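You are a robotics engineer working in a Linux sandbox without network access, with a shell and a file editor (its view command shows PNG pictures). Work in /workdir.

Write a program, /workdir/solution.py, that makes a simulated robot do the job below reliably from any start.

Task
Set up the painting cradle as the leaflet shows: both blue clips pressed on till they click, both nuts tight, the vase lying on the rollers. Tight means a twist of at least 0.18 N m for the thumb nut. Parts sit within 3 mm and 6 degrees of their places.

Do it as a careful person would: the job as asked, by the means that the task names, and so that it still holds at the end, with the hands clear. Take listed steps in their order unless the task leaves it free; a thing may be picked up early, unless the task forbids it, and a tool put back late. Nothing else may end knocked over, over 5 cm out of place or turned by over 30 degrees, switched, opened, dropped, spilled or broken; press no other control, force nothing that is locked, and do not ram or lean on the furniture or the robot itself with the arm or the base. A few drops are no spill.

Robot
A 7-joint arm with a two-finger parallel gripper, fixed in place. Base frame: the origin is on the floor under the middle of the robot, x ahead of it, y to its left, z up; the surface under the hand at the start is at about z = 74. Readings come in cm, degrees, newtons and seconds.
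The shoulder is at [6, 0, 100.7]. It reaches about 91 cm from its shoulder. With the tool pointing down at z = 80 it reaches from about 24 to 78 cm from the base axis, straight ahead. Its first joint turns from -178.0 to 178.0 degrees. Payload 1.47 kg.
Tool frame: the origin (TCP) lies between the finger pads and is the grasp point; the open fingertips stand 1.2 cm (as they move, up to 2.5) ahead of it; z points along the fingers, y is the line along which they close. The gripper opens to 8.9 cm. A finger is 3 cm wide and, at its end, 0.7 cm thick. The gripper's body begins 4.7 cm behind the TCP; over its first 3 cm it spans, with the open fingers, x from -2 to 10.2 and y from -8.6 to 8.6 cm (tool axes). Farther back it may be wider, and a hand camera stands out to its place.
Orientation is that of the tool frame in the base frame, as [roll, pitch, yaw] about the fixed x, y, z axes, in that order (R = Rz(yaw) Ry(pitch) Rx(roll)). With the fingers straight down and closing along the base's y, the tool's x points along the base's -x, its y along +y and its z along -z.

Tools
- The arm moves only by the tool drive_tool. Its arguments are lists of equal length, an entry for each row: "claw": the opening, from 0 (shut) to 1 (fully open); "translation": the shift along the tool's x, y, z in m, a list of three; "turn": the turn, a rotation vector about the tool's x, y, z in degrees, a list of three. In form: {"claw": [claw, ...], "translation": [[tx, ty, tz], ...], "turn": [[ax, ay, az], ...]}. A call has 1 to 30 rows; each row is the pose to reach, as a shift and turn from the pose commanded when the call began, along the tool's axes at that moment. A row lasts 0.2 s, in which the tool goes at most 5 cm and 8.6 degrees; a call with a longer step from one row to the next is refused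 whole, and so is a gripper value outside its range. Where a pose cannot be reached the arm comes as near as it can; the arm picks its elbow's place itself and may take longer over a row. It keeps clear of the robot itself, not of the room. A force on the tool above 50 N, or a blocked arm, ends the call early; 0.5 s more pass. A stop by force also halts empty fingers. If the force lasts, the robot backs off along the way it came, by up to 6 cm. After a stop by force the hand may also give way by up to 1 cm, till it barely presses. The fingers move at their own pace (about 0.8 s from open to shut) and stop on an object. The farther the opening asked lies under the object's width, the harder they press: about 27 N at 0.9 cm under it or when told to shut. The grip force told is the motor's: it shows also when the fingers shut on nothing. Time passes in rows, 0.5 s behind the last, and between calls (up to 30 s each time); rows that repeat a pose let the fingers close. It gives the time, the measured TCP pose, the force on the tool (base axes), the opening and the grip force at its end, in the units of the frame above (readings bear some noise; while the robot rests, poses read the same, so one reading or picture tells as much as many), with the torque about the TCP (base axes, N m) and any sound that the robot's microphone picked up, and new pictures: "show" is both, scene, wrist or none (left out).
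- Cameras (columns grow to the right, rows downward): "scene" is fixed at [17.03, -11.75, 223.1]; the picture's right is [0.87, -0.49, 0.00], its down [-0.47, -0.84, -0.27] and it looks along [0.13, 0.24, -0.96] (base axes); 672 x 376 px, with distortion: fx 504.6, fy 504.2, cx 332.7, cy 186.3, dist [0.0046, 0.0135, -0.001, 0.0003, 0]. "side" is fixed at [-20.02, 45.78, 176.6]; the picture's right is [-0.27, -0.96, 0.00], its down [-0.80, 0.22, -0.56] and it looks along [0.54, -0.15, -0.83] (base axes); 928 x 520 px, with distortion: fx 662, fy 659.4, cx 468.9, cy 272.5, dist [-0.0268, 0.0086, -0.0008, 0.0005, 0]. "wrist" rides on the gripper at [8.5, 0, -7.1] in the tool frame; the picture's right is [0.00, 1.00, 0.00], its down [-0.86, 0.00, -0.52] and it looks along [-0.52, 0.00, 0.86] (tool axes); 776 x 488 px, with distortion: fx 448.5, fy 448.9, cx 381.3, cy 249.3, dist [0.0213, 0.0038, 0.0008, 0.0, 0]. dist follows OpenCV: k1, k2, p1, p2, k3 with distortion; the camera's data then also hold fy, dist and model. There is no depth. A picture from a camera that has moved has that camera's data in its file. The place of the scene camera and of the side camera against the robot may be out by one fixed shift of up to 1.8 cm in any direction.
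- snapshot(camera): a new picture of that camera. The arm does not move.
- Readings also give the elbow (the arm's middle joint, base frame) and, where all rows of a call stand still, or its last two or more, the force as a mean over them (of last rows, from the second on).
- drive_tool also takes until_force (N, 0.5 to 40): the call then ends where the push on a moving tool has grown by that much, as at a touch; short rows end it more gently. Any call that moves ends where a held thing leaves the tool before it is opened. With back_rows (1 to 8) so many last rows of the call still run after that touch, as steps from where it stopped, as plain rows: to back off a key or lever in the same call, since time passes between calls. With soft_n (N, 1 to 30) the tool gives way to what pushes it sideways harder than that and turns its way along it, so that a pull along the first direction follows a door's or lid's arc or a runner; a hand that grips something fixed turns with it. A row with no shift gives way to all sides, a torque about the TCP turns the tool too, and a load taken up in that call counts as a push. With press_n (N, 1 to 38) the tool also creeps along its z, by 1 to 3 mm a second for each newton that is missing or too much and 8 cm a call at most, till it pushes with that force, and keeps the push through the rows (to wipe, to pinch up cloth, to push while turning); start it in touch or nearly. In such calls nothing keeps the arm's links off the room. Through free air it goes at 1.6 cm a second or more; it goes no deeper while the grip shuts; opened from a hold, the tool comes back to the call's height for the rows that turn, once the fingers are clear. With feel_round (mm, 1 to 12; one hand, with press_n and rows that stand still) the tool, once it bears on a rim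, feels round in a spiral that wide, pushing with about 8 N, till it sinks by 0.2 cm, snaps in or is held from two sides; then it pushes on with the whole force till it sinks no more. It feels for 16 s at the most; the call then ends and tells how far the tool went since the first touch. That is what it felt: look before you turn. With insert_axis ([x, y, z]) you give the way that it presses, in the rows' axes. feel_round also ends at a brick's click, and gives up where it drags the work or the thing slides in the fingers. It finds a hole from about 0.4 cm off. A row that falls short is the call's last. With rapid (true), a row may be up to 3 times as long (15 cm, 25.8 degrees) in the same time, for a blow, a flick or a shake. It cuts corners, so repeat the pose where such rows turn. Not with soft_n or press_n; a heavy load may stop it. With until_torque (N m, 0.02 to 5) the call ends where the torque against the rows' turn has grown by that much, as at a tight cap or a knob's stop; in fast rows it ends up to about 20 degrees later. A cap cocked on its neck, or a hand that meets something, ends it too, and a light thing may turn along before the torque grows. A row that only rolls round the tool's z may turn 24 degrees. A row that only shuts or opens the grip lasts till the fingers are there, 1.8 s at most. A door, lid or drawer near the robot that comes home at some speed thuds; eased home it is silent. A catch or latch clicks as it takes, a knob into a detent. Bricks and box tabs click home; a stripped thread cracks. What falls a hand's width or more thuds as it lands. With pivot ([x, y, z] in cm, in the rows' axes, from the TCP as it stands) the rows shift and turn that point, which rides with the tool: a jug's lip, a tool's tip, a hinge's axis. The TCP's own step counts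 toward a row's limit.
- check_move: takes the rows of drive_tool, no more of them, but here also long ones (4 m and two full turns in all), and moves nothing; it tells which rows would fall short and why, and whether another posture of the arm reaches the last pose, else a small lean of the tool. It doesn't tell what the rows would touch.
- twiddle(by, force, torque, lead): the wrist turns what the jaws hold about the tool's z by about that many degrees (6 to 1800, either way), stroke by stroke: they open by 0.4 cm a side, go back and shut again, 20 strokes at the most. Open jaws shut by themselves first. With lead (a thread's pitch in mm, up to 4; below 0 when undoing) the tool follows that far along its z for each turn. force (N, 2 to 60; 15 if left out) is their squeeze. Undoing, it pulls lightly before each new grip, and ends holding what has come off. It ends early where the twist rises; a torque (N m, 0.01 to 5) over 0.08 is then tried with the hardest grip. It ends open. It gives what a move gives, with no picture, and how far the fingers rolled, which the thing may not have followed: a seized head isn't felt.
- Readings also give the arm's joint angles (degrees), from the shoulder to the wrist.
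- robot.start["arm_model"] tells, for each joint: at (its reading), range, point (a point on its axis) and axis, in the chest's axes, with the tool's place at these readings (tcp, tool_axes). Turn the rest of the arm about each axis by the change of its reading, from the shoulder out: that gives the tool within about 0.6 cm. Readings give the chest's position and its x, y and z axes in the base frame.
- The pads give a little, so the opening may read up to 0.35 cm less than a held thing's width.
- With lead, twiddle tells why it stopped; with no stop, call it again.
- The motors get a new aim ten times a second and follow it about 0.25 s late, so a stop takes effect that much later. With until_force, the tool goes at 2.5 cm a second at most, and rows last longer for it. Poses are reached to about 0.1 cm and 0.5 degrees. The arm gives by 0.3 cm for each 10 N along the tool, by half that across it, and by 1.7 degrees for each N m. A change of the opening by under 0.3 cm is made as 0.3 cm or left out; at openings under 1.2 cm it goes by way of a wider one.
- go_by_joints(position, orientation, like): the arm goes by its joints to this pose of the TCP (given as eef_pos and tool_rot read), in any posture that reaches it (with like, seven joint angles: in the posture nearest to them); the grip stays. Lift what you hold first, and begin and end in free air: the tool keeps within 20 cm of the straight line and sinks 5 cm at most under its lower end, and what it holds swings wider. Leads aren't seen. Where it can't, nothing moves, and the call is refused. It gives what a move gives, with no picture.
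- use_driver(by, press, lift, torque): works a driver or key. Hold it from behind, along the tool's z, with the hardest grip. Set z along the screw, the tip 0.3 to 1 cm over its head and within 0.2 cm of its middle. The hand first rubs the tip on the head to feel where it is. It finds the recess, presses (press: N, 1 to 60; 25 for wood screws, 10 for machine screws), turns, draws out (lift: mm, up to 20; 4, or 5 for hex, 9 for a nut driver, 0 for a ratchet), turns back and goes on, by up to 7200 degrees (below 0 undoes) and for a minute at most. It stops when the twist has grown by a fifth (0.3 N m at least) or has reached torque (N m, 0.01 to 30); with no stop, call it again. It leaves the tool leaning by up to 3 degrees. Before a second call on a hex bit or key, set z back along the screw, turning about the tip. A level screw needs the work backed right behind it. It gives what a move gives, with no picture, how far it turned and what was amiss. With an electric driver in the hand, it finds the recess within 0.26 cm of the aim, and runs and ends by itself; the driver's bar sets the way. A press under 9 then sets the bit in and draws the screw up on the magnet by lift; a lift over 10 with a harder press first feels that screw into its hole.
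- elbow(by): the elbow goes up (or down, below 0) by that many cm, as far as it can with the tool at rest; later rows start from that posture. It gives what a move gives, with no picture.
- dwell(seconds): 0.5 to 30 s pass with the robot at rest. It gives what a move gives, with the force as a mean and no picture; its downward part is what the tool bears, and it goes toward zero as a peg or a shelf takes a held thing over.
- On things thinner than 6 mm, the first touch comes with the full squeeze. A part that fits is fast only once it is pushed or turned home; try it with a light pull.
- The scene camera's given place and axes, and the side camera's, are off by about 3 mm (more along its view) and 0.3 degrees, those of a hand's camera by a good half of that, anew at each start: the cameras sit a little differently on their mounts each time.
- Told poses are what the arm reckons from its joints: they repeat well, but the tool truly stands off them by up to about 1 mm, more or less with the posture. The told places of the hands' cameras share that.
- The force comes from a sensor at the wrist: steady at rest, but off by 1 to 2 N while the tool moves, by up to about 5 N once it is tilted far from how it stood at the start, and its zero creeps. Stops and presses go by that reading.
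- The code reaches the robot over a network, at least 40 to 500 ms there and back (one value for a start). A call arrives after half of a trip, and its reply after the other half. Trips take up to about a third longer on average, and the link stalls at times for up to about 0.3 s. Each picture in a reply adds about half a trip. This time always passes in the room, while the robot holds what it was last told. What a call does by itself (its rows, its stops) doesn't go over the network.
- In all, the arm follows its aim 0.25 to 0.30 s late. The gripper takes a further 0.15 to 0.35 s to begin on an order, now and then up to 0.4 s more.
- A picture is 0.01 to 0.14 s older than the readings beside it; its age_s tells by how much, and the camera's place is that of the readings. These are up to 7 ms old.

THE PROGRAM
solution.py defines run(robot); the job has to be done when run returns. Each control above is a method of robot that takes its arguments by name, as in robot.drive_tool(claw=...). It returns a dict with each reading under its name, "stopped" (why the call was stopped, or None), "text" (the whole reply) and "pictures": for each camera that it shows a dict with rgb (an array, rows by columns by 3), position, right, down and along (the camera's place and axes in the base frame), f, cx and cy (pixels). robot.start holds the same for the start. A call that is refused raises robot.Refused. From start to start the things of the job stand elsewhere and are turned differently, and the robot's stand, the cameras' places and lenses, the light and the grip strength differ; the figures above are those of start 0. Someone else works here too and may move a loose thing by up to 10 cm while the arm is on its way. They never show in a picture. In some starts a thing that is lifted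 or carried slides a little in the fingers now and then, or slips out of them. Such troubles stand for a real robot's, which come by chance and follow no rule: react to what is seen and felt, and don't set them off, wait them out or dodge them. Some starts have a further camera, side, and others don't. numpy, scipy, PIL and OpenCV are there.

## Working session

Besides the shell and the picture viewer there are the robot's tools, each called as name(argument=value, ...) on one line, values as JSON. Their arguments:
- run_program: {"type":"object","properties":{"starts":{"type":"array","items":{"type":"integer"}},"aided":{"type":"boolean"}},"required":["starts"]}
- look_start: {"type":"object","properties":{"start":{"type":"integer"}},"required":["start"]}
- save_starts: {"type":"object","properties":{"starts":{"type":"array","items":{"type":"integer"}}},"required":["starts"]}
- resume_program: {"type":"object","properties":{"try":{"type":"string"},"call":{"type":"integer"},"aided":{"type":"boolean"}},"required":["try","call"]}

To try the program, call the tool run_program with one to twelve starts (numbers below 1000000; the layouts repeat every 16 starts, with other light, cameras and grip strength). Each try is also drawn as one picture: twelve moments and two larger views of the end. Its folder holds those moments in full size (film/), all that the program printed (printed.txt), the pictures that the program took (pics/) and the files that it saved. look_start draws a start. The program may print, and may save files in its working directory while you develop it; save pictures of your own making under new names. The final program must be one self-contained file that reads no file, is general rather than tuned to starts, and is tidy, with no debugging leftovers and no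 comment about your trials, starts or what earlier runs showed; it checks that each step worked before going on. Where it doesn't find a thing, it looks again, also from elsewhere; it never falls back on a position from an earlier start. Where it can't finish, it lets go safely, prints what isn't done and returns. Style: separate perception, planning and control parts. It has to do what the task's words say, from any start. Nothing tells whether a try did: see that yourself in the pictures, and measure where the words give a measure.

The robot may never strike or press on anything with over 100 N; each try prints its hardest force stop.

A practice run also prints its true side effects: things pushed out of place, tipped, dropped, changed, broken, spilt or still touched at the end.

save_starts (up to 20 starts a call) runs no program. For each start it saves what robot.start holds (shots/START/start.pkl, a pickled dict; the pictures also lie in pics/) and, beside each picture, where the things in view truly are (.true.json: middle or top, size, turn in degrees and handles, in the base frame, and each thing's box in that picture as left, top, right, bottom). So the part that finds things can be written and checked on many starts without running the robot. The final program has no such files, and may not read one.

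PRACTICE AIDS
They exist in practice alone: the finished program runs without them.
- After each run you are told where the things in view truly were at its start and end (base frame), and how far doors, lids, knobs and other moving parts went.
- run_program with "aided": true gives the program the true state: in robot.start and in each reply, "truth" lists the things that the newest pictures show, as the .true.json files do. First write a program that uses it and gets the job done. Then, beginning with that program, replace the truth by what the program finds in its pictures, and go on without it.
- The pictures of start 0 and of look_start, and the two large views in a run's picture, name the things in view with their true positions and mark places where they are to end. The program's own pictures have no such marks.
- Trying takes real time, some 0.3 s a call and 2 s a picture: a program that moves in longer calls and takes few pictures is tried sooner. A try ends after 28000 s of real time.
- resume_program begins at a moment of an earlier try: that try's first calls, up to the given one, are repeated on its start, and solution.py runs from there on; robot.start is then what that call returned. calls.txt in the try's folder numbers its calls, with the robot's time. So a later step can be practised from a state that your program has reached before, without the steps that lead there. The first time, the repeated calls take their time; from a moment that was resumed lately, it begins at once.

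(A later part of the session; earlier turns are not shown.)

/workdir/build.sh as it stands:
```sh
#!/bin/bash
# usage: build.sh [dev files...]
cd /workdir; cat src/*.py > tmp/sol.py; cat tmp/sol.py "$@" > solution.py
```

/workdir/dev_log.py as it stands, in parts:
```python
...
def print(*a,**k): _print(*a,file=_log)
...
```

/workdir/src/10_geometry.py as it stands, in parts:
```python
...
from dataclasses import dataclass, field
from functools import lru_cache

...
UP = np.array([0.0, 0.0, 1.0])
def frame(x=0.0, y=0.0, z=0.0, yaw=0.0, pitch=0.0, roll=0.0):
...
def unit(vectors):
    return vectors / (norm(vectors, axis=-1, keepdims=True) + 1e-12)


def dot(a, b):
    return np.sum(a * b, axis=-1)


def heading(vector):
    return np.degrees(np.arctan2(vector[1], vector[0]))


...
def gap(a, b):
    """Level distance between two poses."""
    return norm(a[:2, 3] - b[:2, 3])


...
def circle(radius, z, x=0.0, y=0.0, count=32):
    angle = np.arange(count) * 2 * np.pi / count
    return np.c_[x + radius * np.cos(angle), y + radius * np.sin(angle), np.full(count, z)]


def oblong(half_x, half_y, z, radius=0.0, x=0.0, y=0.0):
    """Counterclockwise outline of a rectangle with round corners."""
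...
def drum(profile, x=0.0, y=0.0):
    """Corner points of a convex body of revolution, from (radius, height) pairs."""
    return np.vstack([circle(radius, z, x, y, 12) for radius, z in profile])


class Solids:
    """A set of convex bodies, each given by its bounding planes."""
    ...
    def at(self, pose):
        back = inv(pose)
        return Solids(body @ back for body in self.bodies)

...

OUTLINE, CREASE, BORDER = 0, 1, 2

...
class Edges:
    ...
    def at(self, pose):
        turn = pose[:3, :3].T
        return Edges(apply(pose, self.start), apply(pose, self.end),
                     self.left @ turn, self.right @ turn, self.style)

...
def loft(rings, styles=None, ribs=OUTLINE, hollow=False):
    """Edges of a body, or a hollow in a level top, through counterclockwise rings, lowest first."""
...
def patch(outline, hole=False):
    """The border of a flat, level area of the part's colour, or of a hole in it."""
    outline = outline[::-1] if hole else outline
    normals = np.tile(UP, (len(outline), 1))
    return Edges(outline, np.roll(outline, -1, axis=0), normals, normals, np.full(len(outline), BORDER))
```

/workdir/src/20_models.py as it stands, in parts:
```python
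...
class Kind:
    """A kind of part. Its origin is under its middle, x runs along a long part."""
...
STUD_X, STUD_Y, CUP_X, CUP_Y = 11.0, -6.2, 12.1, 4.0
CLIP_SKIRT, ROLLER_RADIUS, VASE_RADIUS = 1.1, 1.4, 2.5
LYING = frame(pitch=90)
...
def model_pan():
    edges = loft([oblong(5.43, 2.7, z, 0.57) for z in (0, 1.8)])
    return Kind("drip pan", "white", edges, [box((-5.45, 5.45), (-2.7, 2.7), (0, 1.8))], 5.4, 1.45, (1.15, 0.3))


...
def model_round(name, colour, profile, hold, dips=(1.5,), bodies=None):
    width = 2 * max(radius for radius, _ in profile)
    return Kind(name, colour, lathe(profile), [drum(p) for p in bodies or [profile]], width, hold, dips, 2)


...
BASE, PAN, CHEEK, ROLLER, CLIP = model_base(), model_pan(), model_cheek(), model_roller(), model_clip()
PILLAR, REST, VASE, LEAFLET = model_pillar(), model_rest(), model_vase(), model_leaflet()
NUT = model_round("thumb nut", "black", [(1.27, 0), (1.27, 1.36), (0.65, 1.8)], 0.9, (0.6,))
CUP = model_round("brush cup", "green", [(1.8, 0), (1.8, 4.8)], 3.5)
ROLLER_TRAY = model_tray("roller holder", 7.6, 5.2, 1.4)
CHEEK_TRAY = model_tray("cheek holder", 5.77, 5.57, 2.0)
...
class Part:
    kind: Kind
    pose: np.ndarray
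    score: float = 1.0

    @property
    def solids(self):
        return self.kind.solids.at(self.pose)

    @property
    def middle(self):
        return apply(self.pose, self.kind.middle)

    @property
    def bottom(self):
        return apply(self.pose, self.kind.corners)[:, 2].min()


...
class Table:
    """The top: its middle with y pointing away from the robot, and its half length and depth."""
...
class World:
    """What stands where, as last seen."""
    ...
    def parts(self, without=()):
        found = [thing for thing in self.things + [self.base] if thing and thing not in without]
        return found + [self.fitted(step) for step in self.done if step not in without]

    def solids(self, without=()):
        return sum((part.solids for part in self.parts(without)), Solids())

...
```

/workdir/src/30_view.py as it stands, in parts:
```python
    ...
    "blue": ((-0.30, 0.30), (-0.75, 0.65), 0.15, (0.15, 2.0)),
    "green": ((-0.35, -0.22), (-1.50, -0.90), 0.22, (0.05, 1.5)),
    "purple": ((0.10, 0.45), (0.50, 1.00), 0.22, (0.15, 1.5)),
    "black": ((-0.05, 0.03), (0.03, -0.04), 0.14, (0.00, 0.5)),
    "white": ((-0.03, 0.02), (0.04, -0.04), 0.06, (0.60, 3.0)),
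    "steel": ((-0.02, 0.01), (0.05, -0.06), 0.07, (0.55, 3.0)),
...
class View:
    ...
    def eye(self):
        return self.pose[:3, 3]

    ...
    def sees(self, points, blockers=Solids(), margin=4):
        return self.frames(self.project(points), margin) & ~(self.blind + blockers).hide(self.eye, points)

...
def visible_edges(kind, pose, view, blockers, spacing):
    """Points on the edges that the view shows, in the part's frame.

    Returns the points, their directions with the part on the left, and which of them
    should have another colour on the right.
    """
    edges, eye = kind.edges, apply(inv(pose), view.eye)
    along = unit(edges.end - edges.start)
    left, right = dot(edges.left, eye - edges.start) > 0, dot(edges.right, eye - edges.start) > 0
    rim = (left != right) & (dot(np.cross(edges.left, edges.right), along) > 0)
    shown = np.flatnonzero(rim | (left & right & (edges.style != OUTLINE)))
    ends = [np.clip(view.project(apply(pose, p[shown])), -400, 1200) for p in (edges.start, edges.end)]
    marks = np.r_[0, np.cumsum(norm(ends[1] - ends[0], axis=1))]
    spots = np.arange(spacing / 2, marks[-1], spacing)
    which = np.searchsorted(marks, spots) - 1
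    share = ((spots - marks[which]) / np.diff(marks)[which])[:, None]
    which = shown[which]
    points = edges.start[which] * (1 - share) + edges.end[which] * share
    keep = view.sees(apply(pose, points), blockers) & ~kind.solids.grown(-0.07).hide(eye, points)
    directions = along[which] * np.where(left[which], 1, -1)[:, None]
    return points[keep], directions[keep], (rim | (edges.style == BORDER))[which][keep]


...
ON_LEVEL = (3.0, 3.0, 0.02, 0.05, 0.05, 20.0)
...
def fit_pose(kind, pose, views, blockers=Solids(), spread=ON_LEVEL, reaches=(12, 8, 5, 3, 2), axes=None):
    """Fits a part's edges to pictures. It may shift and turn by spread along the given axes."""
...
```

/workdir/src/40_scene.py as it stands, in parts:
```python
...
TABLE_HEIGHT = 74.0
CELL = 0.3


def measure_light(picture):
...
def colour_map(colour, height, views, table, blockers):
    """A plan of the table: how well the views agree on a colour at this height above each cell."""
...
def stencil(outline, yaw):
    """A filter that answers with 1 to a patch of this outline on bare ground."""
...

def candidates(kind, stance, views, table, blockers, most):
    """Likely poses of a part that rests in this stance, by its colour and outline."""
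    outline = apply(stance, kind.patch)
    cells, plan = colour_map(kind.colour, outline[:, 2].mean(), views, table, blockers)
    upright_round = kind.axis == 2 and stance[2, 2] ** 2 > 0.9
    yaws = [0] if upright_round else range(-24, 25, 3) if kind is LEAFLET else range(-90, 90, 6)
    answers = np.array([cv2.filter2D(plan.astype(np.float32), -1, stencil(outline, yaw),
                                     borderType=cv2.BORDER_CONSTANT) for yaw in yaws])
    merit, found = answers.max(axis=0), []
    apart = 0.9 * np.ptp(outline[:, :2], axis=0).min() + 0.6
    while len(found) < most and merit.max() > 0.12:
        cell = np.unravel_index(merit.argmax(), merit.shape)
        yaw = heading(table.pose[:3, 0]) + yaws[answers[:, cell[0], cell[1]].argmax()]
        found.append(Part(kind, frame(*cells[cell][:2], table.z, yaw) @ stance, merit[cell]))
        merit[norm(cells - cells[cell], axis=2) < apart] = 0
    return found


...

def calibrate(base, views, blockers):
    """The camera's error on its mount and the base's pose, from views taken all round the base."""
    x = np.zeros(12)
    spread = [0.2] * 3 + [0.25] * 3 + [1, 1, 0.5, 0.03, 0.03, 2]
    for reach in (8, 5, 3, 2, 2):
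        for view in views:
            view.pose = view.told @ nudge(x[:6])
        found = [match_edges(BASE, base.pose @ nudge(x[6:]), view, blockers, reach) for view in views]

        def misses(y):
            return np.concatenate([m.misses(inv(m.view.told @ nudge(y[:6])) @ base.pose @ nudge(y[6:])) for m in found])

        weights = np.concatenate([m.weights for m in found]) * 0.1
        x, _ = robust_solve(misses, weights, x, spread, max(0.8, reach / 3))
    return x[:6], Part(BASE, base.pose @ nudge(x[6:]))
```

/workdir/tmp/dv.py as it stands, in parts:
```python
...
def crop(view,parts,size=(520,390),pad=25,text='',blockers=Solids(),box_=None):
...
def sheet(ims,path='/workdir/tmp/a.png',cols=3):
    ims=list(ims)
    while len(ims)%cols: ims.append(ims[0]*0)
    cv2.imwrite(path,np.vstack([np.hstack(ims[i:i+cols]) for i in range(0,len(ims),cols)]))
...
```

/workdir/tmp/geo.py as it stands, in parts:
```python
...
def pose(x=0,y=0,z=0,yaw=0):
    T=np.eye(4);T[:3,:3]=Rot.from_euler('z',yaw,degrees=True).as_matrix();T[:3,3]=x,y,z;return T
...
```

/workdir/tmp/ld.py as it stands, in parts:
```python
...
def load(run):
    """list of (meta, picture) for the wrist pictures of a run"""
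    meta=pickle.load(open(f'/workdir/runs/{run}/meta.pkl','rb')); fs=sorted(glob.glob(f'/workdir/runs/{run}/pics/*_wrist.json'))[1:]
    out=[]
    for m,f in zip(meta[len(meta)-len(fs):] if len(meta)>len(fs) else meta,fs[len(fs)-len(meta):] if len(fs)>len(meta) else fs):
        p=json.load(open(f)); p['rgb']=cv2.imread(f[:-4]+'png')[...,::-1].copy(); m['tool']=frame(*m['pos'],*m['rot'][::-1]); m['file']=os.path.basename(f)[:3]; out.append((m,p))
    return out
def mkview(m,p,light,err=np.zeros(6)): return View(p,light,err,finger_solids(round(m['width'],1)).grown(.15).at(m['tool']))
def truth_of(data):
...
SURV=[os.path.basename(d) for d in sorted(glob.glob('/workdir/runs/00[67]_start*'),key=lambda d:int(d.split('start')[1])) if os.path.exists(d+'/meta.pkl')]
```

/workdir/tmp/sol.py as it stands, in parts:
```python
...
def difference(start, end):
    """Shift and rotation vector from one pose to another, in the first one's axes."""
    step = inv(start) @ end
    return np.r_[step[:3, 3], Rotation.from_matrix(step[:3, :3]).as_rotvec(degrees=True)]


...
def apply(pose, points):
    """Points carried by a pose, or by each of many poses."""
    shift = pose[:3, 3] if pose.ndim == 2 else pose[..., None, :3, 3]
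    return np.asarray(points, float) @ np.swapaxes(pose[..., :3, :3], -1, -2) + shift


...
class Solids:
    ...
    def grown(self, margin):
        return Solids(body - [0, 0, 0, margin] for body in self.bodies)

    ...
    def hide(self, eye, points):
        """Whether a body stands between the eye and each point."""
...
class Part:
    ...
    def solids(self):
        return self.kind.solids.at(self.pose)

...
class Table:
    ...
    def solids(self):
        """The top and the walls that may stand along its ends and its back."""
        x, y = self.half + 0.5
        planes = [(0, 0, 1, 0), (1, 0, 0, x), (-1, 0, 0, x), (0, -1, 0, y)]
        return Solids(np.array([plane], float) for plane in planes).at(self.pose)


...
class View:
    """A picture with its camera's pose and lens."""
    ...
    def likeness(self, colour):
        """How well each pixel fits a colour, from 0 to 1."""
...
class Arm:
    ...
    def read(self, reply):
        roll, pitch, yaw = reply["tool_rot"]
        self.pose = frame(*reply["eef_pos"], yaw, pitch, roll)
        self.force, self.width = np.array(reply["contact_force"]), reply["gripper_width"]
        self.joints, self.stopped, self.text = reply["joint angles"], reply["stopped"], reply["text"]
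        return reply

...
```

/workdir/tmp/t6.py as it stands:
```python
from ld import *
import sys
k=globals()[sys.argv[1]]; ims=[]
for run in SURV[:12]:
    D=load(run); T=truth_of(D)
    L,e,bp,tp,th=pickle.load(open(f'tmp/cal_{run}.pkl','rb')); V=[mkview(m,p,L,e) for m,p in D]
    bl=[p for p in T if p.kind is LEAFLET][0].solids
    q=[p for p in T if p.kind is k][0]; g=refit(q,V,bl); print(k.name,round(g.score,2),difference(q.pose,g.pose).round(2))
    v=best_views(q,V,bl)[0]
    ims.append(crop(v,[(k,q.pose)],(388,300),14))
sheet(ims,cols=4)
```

View /workdir/tmp/a.png

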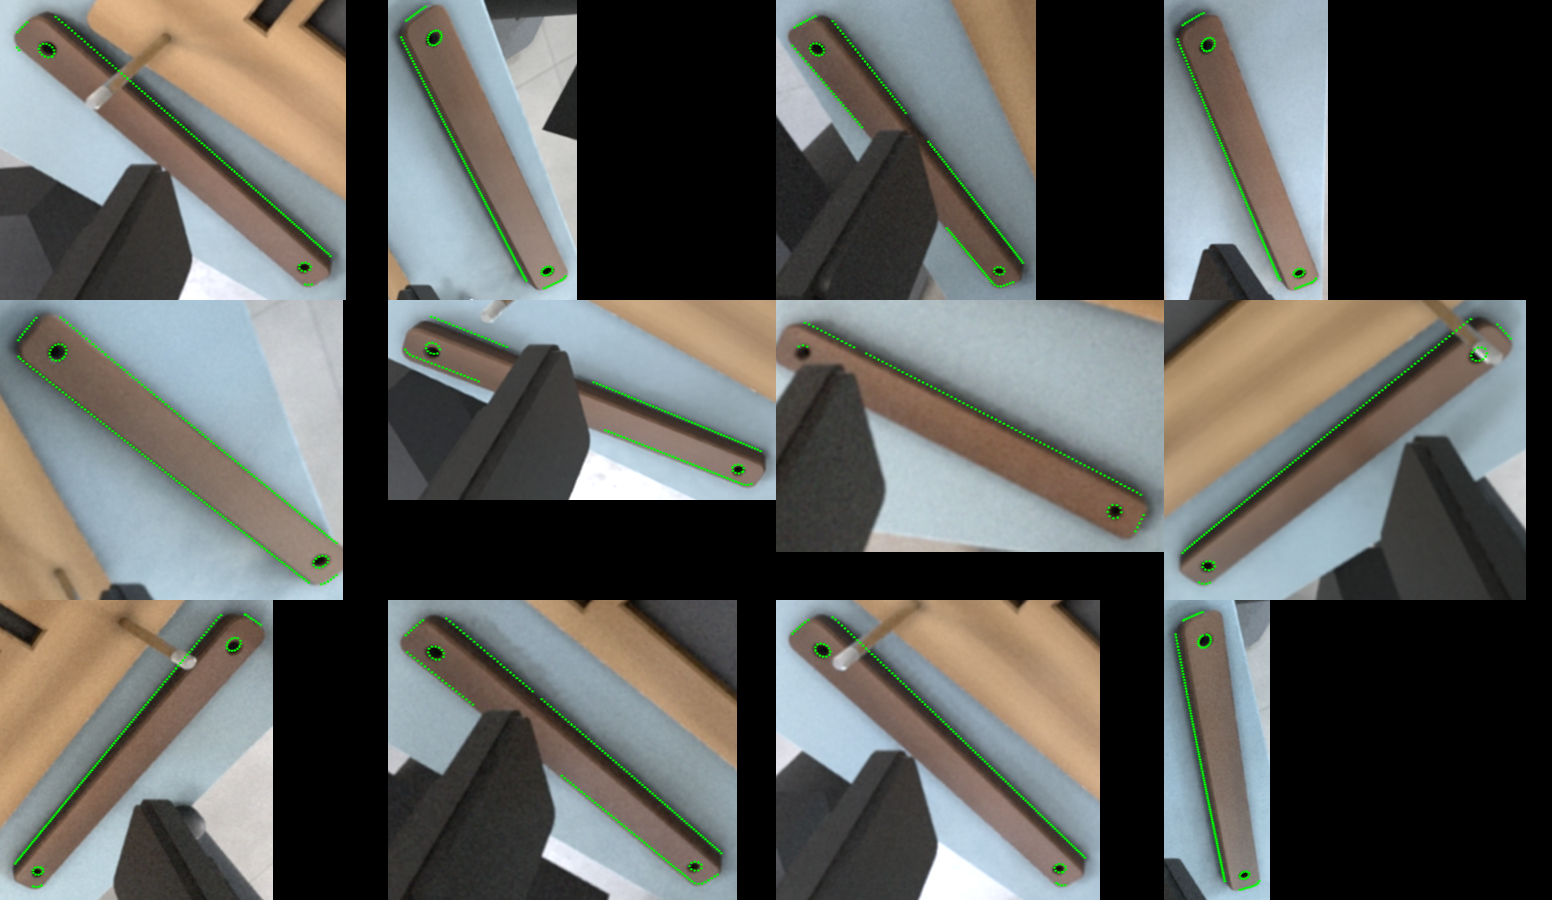

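```bash
cd /workdir; python - <<'E'
import re
p='src/30_view.py'; s=open(p).read()
s=s.replace("""    keep = view.sees(apply(pose, points), blockers) & ~kind.solids.grown(-0.07).hide(eye, points)
""","""    keep = view.sees(apply(pose, points), blockers)
    if len(kind.bodies) > 1:
        keep &= ~kind.solids.grown(-0.07).hide(eye, points)
""")
open(p,'w').write(s)
E
./build.sh; python tmp/t6.py REST; python tmp/t6.py PAN; cp tmp/a.png tmp/b.png;  python tmp/t6.py VASE; cp tmp/a.png tmp/c.png; python tmp/t6.py CUP
```

```text
hand rest 0.7 [-0.04  0.02  0.03 -0.01 -0.   -0.45]
hand rest 0.65 [-0.01 -0.02  0.    0.   -0.02  0.48]
hand rest 0.86 [-0.    0.02  0.03 -0.01  0.01 -0.25]
hand rest 0.92 [ 0.16 -0.01  0.03 -0.   -0.01  0.44]
hand rest 0.77 [-0.05  0.05  0.01 -0.   -0.    0.16]
hand rest 0.88 [ 0.07 -0.23  0.02 -0.01  0.01  0.59]
hand rest 0.62 [ 0.07 -0.06  0.01 -0.   -0.    0.35]
hand rest 0.66 [-0.14 -0.05  0.   -0.   -0.02 -0.1 ]
hand rest 0.66 [-0.18 -0.1   0.05 -0.01  0.01 -0.52]
hand rest 0.65 [-0.07 -0.13 -0.01 -0.    0.   -0.07]
hand rest 0.72 [-0.04 -0.14  0.02 -0.01 -0.02  0.01]
hand rest 0.71 [ 0.02 -0.08  0.03 -0.    0.01 -0.06]
drip pan 0.87 [-0.07 -0.06  0.02  0.    0.   -0.07]
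drip pan 0.99 [-0.03  0.06  0.02  0.    0.01 -0.15]
drip pan 0.81 [-0.09 -0.15  0.03 -0.    0.    0.8 ]
drip pan 0.92 [ 0.03 -0.04 -0.   -0.01 -0.   -0.47]
drip pan 0.88 [-0.07  0.1   0.04  0.    0.01  0.26]
drip pan 0.89 [-0.1   0.13  0.03  0.    0.    0.15]
drip pan 0.98 [-0.15  0.03  0.02  0.   -0.    0.23]
drip pan 0.79 [ 0.05 -0.08  0.02  0.   -0.   -0.67]
drip pan 0.69 [ 0.13 -0.12  0.04 -0.    0.    0.33]
drip pan 0.9 [ 0.1   0.11  0.   -0.   -0.   -0.25]
drip pan 0.98 [-0.15  0.11  0.01  0.   -0.    0.12]
drip pan 0.92 [-0.04  0.04  0.02  0.    0.    0.05]
vase 0.61 [-0.11  0.04 -0.   -0.   -0.   -2.92]
vase 0.62 [ 0.03 -0.06 -0.   -0.   -0.   -2.63]
vase 0.62 [ 0.03  0.13 -0.01  0.    0.   -3.76]
vase 0.58 [-0.04  0.03 -0.01  0.    0.   -5.43]
vase 0.64 [-0.03 -0.05  0.   -0.   -0.   -0.75]
vase 0.55 [ 0.15  0.16  0.   -0.   -0.   -3.89]
vase 0.44 [-0.02 -0.1   0.    0.   -0.   -9.84]
vase 0.46 [-0.1  -0.09 -0.   -0.    0.   10.26]
vase 0.56 [-0.07 -0.2  -0.    0.   -0.    0.71]
vase 0.59 [ 0.11 -0.07 -0.   -0.    0.   -1.2 ]
vase 0.61 [ 0.    0.11 -0.    0.    0.   -0.85]
vase 0.56 [ 0.03 -0.05  0.    0.   -0.   -8.69]
brush cup 0.65 [-0.15  0.06 -0.    0.   -0.   12.23]
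brush cup 0.72 [ 0.11  0.07 -0.   -0.    0.    5.88]
brush cup 0.64 [-0.16 -0.03  0.    0.    0.   33.21]
brush cup 0.71 [ 0.05 -0.02 -0.    0.    0.   19.14]
brush cup 0.56 [ 0.11 -0.17 -0.01  0.    0.   46.03]
brush cup 0.63 [ 0.   -0.04  0.   -0.    0.    4.88]
brush cup 0.69 [-0.13 -0.05  0.    0.    0.   27.59]
brush cup 0.7 [ 0.09  0.02 -0.01  0.   -0.   51.63]
brush cup 0.54 [-0.03  0.04 -0.    0.    0.   34.82]
brush cup 0.69 [ 0.    0.03 -0.    0.    0.    8.17]
brush cup 0.62 [-0.07  0.01  0.   -0.    0.   15.07]
brush cup 0.5 [ 0.14 -0.02  0.   -0.   -0.   18.5 ]
```

View /workdir/tmp/b.png

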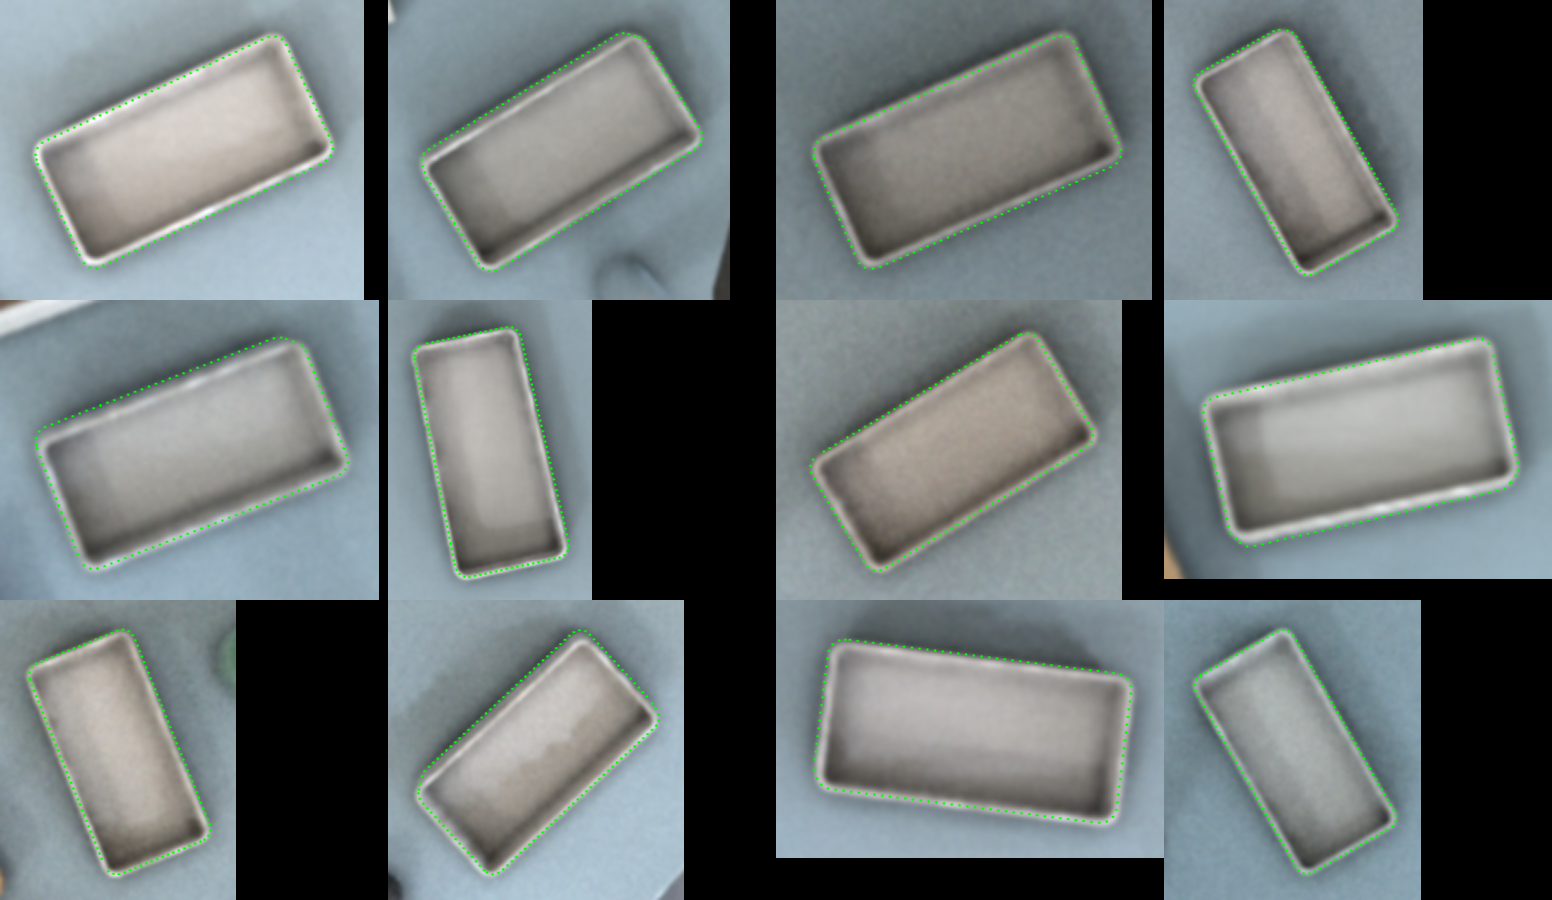

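View /workdir/tmp/c.png

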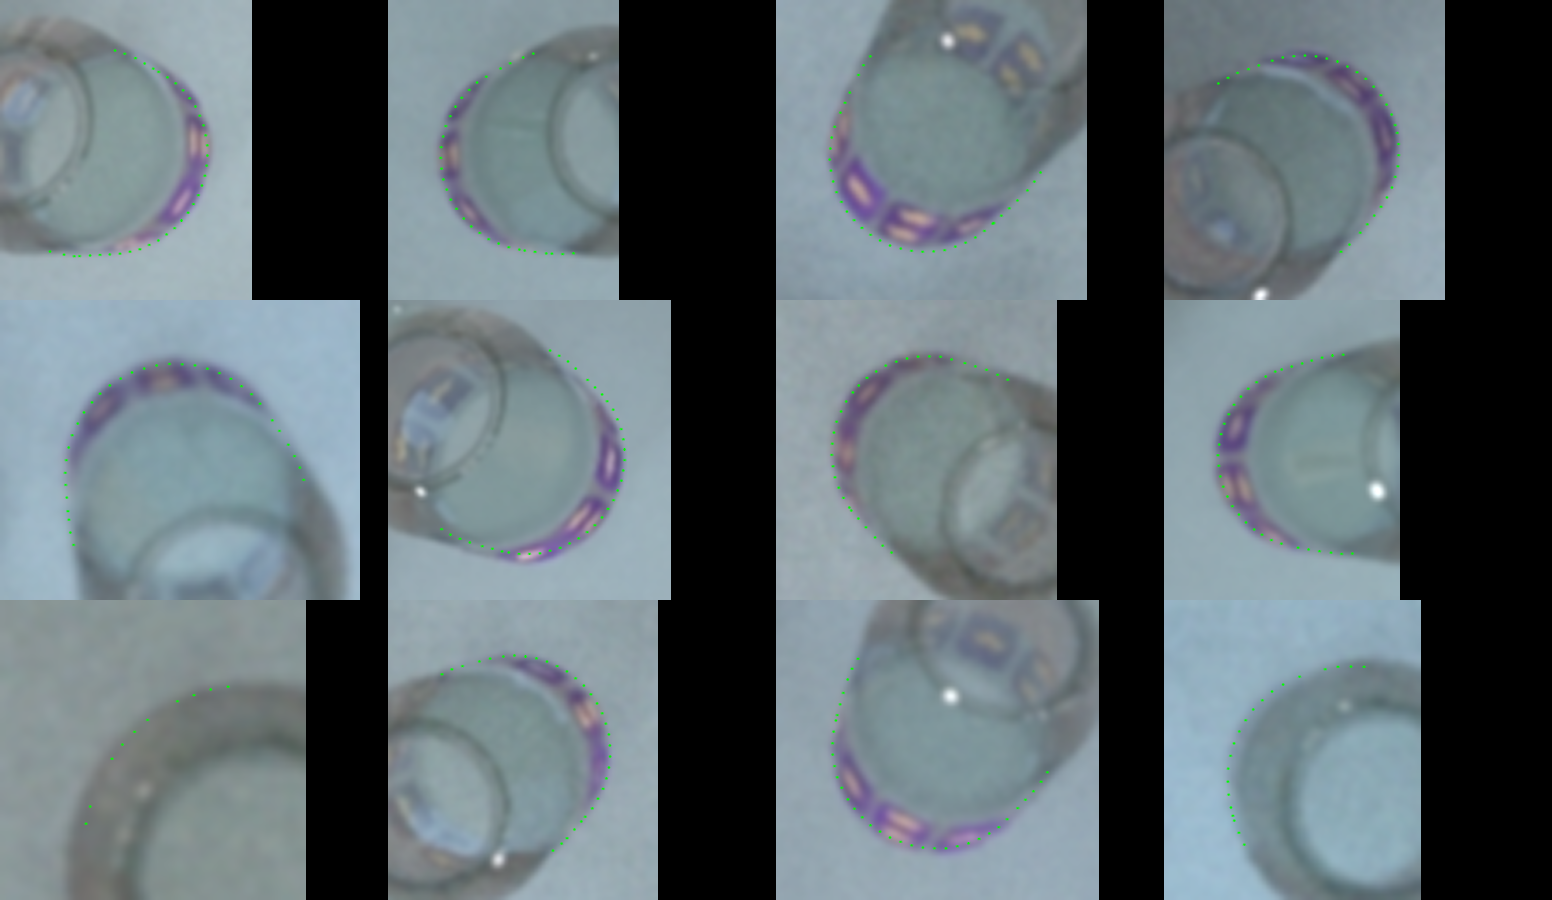

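View /workdir/tmp/a.png

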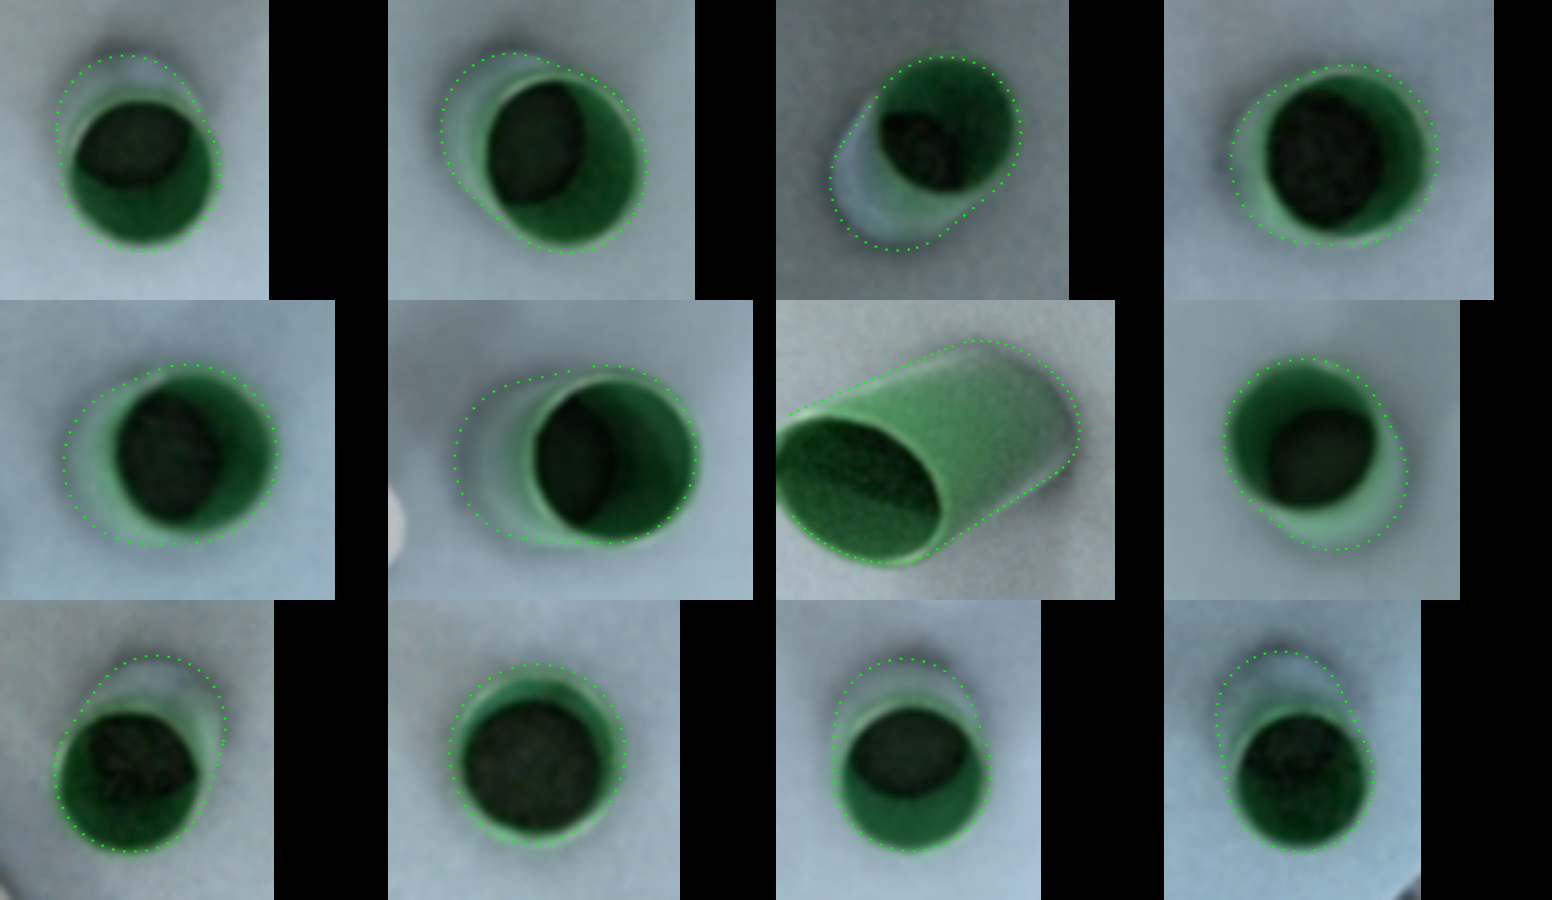

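```bash
cd /workdir; python - <<'E'
p='src/20_models.py'; s=open(p).read()
s=s.replace("""    edges = loft([oblong(5.43, 2.7, z, 0.57) for z in (0, 1.8)])
""","""    edges = patch(oblong(5.43, 2.7, 1.8, 0.57))
""")
s=s.replace('''CUP = model_round("brush cup", "green", [(1.8, 0), (1.8, 4.8)], 3.5)
''','''CUP = Kind("brush cup", "green", patch(circle(1.64, 4.8)), [drum([(1.8, 0), (1.8, 4.8)])], 3.6, 3.5, axis=2)
''')
s=s.replace('''    def solids(self, without=()):
''','''    def of(self, kind):
        return [thing for thing in self.things if thing.kind is kind]

    def solids(self, without=()):
''')
open(p,'w').write(s)
p='src/30_view.py'; s=open(p).read()
s=s.replace('"white": ((-0.03, 0.02), (0.04, -0.04), 0.06, (0.60, 3.0))','"white": ((-0.03, 0.02), (0.06, -0.06), 0.06, (0.35, 3.0))')
s=s.replace('0.22, (0.05, 1.5)),\n    "purple"','0.22, (0.00, 1.5)),\n    "purple"')
open(p,'w').write(s)
p='src/40_scene.py'; s=open(p).read()
a=s.index('def candidates'); b=s.index('def calibrate')
s=s[:a]+'''def candidates(kind, stance, views, world):
    """Likely poses of a part that rests in this stance, by its colour and outline, the best first."""
    table, outline = world.table, apply(stance, kind.patch)
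    screen = world.of(LEAFLET)[0].solids if world.of(LEAFLET) else NOTHING
    cells, plan = colour_map(kind.colour, outline[:, 2].mean(), views, table, screen)
    if kind is VASE:
        plan = cv2.dilate(plan, np.ones((3, 3)))
    upright_round = kind.axis == 2 and stance[2, 2] ** 2 > 0.9
    yaws = [0] if upright_round else range(-24, 25, 3) if kind is LEAFLET else range(-90, 90, 6)
    answers = np.array([cv2.filter2D(plan.astype(np.float32), -1, stencil(outline, yaw),
                                     borderType=cv2.BORDER_CONSTANT) for yaw in yaws])
    merit = answers.max(axis=0)
    apart = 0.9 * np.ptp(outline[:, :2], axis=0).min() + 0.6
    while merit.max() > (0.03 if kind is VASE else 0.12):
        cell = np.unravel_index(merit.argmax(), merit.shape)
        yaw = heading(table.pose[:3, 0]) + yaws[answers[:, cell[0], cell[1]].argmax()]
        yield Part(kind, frame(*cells[cell][:2], table.z, yaw) @ stance, merit[cell])
        merit[norm(cells - cells[cell], axis=2) < apart] = 0


def best_views(part, views, blockers, most=4):
    """The views that show a part best."""
    points = apply(part.pose, part.kind.edges.start[::3])
    merits = np.array([view.sees(points, blockers).mean() ** 2 / norm(view.eye - part.middle) for view in views])
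    if part.kind is VASE:       # its paint shows only from the side
        merits *= [1 - dot(unit(view.eye - part.middle), part.pose[:3, 2]) ** 8 for view in views]
    return [views[i] for i in np.argsort(-merits)[:most] if merits[i] > 0]


def refit(part, views, blockers, slack=1.0, spread=ON_LEVEL, axes=None):
    """A part's pose as the views show it, when it is within slack of where it was taken to be."""
    views = best_views(part, views, blockers)
    if not views:
        return Part(part.kind, part.pose, 0.0)
    widest = np.clip(slack * views[0].focus[0] / norm(views[0].eye - part.middle), 5, 30)
    reaches = np.round(np.geomspace(widest, 2, 6))
    fit = fit_pose(part.kind, part.pose, views, blockers, spread, reaches, axes)
    return Part(part.kind, fit.pose, fit.score)


def overlaps(part, others):
    """Whether the part's middle lies over the ground that another one stands on."""
    for other in others:
        corners = apply(other.pose, other.kind.corners)[:, :2].astype(np.float32)
        if cv2.pointPolygonTest(cv2.convexHull(corners), part.middle[:2].tolist(), True) > -0.6:
            return True
    return False


def guesses(kind, count, views, world):
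    """Poses that are worth a fit when looking for parts of a kind."""
    if kind is CHEEK:
        return [Part(CHEEK, tray.pose @ frame(yaw=yaw) @ frame(0, y, SLOT_FLOOR))
                for tray in world.of(CHEEK_TRAY) for yaw in (0, 90) for y in (-3, 3)]
    others = [part for part in world.parts() if (kind, part.kind) != (ROLLER, ROLLER_TRAY)]
    stance = frame(z=ROLLER_RADIUS + SLOT_FLOOR) if kind is ROLLER else np.eye(4)
    free = (part for part in candidates(kind, stance, views, world) if not overlaps(part, others))
    found = list(itertools.islice(free, count + 3))
    if kind is BASE:
        found = [Part(BASE, part.pose @ frame(yaw=yaw), part.score) for part in found[:2] for yaw in (0, 180)]
    return found


def find(kind, count, views, world):
    """Up to count parts of a kind that the views show and the world does not hold yet."""
    blockers = world.solids(without=world.of(ROLLER_TRAY) + world.of(CHEEK_TRAY))
    fits = []
    for guess in guesses(kind, count, views, world):
        part = refit(guess, views, blockers, 2.0 if kind is LEAFLET else 1.0)
        fits.append((part.score * guess.score ** 0.3, part))
    found = []
    for _, part in sorted(fits, key=lambda fit: -fit[0]):
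        if part.score > LEAST_SCORE and not overlaps(part, found + world.of(kind)):
            found.append(part)
    return found[:count]


def roller_tray(rollers):
    """The holder, which the two rollers on it hide for the most part."""
    first, second = rollers
    middle = (first.middle + second.middle) / 2 - (ROLLER_RADIUS + SLOT_FLOOR) * UP
    return Part(ROLLER_TRAY, frame(*middle, heading(first.pose[:3, 0])))


'''+s[b:]
s=s.replace('CELL = 0.3\n','CELL = 0.3\nLEAST_SCORE = 0.35\n')
open(p,'w').write(s)
p='src/20_models.py'; s=open(p).read()
s=s.replace("CLIP_SKIRT, ROLLER_RADIUS, VASE_RADIUS = 1.1, 1.4, 2.5","CLIP_SKIRT, ROLLER_RADIUS, VASE_RADIUS, SLOT_FLOOR = 1.1, 1.4, 2.5, 0.8")
s=s.replace("    @property\n    def solids(self):\n        return self.kind.solids.at(self.pose)","    @cached_property\n    def solids(self):\n        return self.kind.solids.at(self.pose)")
open(p,'w').write(s)
p='src/10_geometry.py'; s=open(p).read()
s=s.replace("from functools import lru_cache","from functools import cached_property, lru_cache")
s=s.replace("OUTLINE, CREASE, BORDER = 0, 1, 2","NOTHING = Solids()\nOUTLINE, CREASE, BORDER = 0, 1, 2")
open(p,'w').write(s)
E
cat > tmp/t7.py <<'E'
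from ld import *
import sys
def one(run):
    D=load(run); T=truth_of(D); t0=time.time()
    L,e,bp,tp,th=pickle.load(open(f'tmp/cal_{run}.pkl','rb')); V=[mkview(m,p,L,e) for m,p in D]; w=World(Table(tp,th))
    w.things+=find(LEAFLET,1,V[:2],w); w.things=[refit(w.things[0],V,NOTHING)]; w.base=find(BASE,1,V[:2],w)[0]
    s=run
    for k,n in ((ROLLER,2),(CHEEK_TRAY,1),(CHEEK,2),(REST,1),(CUP,1),(PAN,1),(CLIP,2),(VASE,1),(NUT,2),(PILLAR,2)):
        f=find(k,n+1,V[:11],w); s+=f' |{k.name.split()[-1][:4]}'
        for g in f:
            d=min([gap(q.pose,g.pose) for q in T if q.kind is k]+[99]); s+=f" {g.score:.2f}"+(f"*{d:.2f}" if d<1.5 else '')
        w.things+=f[:n]
        if k is ROLLER: w.things.append(roller_tray(f[:2]))
    return s+f' {time.time()-t0:.0f}s'
from multiprocessing import Pool
cv2.setNumThreads(1)
for s in Pool(2).imap(one,SURV): print(s)
E
./build.sh; OMP_NUM_THREADS=1 python tmp/t7.py
```

```text
006_start16 |roll 0.93*0.09 0.91*0.18 |hold 0.85*0.08 |chee 0.84*0.07 0.78*0.12 0.45 |rest 0.71*0.05 |cup 0.96*0.05 |pan 0.90*0.07 |clip 0.88*0.03 0.81*0.11 |vase 0.68*0.12 |nut 0.96*0.05 0.94*0.09 0.35 |pill 1.00*0.03 1.00*0.11 0.51 5s
007_start17 |roll 0.95*0.11 0.86*0.19 |hold 0.91*0.11 0.39 |chee 0.84*0.10 0.82*0.04 0.42 |rest 0.65*0.02 |cup 0.71*0.09 |pan 0.83*0.07 0.38 |clip 0.92*0.08 0.85*0.04 |vase 0.70*0.07 |nut 1.00*0.11 0.92*0.04 |pill 1.00*0.10 1.00*0.08 0.52 6s
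006_start18 |roll 0.94*0.10 0.61*0.30 |hold 0.90*0.07 0.46 |chee 0.78*0.11 0.73*0.07 0.50 |rest 0.93*0.03 |cup 0.80*0.15 |pan 0.91*0.10 0.35 |clip 0.90*0.05 0.87*0.06 |vase 0.62*0.17 |nut 1.00*0.12 0.89*0.17 0.61 |pill 1.00*0.13 1.00*0.11 0.53 5s
006_start19 |roll 0.97*0.06 0.96*0.14 |hold 0.89*0.06 |chee 0.81*0.04 0.80*0.08 0.48 |rest 0.97*0.16 |cup 0.83*0.11 |pan 0.87*0.09 0.42 |clip 0.89*0.20 0.75*0.16 |vase |nut 1.00*0.11 1.00*0.10 0.47 |pill 1.00*0.07 1.00*0.01 0.52 5s
006_start20 |roll 0.96*0.23 0.95*0.16 |hold 0.88*0.22 |chee 0.73*0.19 0.69*0.21 0.45 |rest 0.95*0.07 |cup 0.95*0.13 |pan 0.77*0.11 |clip 0.88*0.08 0.81*0.21 |vase 0.71*0.07 |nut 0.93*0.07 0.91*0.03 0.38 |pill 0.99*0.18 0.97*0.16 0.44 5s
007_start21 |roll 0.96*0.21 0.54*0.31 |hold 0.75*0.12 |chee 0.78*0.14 0.70*0.19 0.44 |rest 0.95*0.26 |cup 0.68*0.22 |pan 0.85*0.16 |clip 0.77*0.29 0.77*0.19 |vase 0.54*0.23 |nut 0.82*0.21 0.69*0.30 |pill 0.68*0.17 0.64*0.16 0.63 5s
007_start22 |roll 0.96*0.12 0.47*0.29 |hold 0.80*0.22 |chee 0.75*0.21 0.74*0.22 0.49 |rest 0.71*0.05 |cup 0.97*0.11 |pan 0.90*0.14 0.41 |clip 0.85*0.18 0.83*0.17 |vase 0.47*0.08 |nut 1.00*0.08 0.96*0.08 0.54 |pill 1.00*0.08 0.99*0.11 0.53 5s
007_start24 |roll 0.88*0.21 0.60*0.34 |hold 0.75*0.01 0.42 |chee 0.72*0.09 0.71*0.07 0.38 |rest 0.69*0.12 |cup 0.65*0.05 |pan 0.69*0.12 |clip 0.91*0.09 0.86*0.13 |vase 0.40*0.22 |nut 0.85*0.15 0.78*0.02 0.68 |pill 0.90*0.07 0.88*0.10 0.44 5s
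007_start25 |roll 0.88*0.03 0.59*0.05 |hold 0.85*0.04 0.39 |chee 0.76*0.15 0.75*0.12 0.46 |rest 0.71*0.19 |cup 0.80*0.15 |pan 0.87*0.16 |clip 0.90*0.17 0.87*0.15 |vase 0.65*0.22 |nut 0.93*0.09 0.92*0.19 0.49 |pill 1.00*0.04 1.00*0.10 0.47 5s
007_start26 |roll 0.96*0.08 0.87*0.12 |hold 0.89*0.14 0.48 |chee 0.86*0.16 0.80*0.15 0.53 |rest 0.62*0.15 |cup 0.87*0.14 |pan 0.94*0.13 |clip 0.88*0.11 0.81*0.19 |vase 0.60*0.14 |nut 1.00*0.11 0.97*0.14 0.61 |pill 1.00*0.07 1.00*0.12 0.48 5s
007_start27 |roll 0.93*0.06 0.54*0.11 |hold 0.90*0.04 |chee 0.79*0.13 0.79*0.18 0.44 |rest 0.71*0.14 |cup 1.00*0.17 |pan 0.80*0.18 0.55 |clip 0.90*0.04 0.75*0.04 |vase 0.61*0.11 |nut 0.98*0.09 0.96*0.15 |pill 0.99*0.06 1.00*0.09 0.44 5s
007_start29 |roll 0.93*0.01 0.79*0.41 |hold 0.84*0.05 0.53 |chee 0.75*0.09 0.75*0.03 0.47 |rest 0.59*0.12 |cup 0.84*0.08 |pan 0.89*0.03 |clip 0.87*0.07 0.89*0.06 |vase 0.46*0.04 |nut 1.00*0.02 1.00*0.04 0.49 |pill 1.00*0.05 0.97*0.05 0.54 5s
007_start30 |roll 0.97*0.03 0.58*0.27 |hold 0.41 |chee 0.52 |rest 0.61*0.21 |cup 0.91*0.12 |pan 0.70*0.12 0.69 |clip 0.92*0.11 0.82*0.07 |vase 0.59*0.20 |nut 1.00*0.19 0.93*0.12 0.41 |pill 1.00*0.10 1.00*0.15 0.44 5s
007_start31 |roll 0.91*0.17 0.72*0.15 |hold 0.96*0.09 |chee 0.84*0.07 0.78*0.13 0.46 |rest 0.71*0.08 |cup 0.84*0.18 |pan 0.86*0.12 |clip 0.95*0.19 0.83*0.20 |vase 0.62*0.16 |nut 0.98*0.09 0.90*0.14 |pill 1.00*0.17 1.00*0.09 0.41 5s
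```

```bash
cd /workdir; cat > tmp/t8.py <<'E'
from ld import *
ims=[]
for run,k,kk in (('006_start19',VASE,VASE),('007_start30',CHEEK_TRAY,CHEEK_TRAY)):
    D=load(run); T=truth_of(D)
    L,e,bp,tp,th=pickle.load(open(f'tmp/cal_{run}.pkl','rb')); V=[mkview(m,p,L,e) for m,p in D]; w=World(Table(tp,th))
    w.things+=find(LEAFLET,1,V[:2],w); w.things=[refit(w.things[0],V,NOTHING)]; w.base=find(BASE,1,V[:2],w)[0]
    q=[p for p in T if p.kind is k][0]; print(apply(inv(tp),q.middle))
    for c in itertools.islice(candidates(k,np.eye(4),V[:11],w),8): print(k.name,c.score,difference(q.pose,c.pose)[[0,1,5]],overlaps(c,w.parts()),refit(c,V[:11],w.solids()).score)
    for v in (best_views(q,V[:11],w.solids())*3)[:3]:
        a=crop(v,[(k,q.pose)],(260,250),25); ims.append(a)
        v2=View.__new__(View); v2.__dict__.update(v.__dict__); v2.rgb=v.likeness(k.colour)[...,None]*np.ones(3,np.float32)*1.6*L.level; ims.append(crop(v2,[(k,q.pose)],(260,250),25))
sheet(ims,cols=6)
E
python tmp/t8.py
```

```text
[32.315 10.112  6.05 ]
vase 0.22290355 [-0.933 -1.869 11.   ] False 0.18303199
vase 0.07843688 [ 2.617  1.877 11.   ] False 0.12736036
vase 0.06678651 [-2.495  3.023 11.   ] False 0.11087096
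[-31.537  10.253   1.   ]
cheek holder 0.8556992 [  0.016   0.065 180.   ] False 0.8472914
cheek holder 0.52610064 [-18.732  -3.004 -96.   ] False 0.3699695
cheek holder 0.52451116 [-28.608 -36.482 168.   ] True 0.5010334
cheek holder 0.44660136 [-24.492 -17.115 168.   ] True 0.5303372
cheek holder 0.2444486 [-13.928 -19.36  -18.   ] True 0.19074564
cheek holder 0.23665302 [-17.839 -36.318 -60.   ] True 0.14471194
cheek holder 0.23366997 [-30.365 -25.988 -60.   ] True 0.17632125
cheek holder 0.15259466 [ -20.488    7.491 -114.   ] False 0.1619163
```

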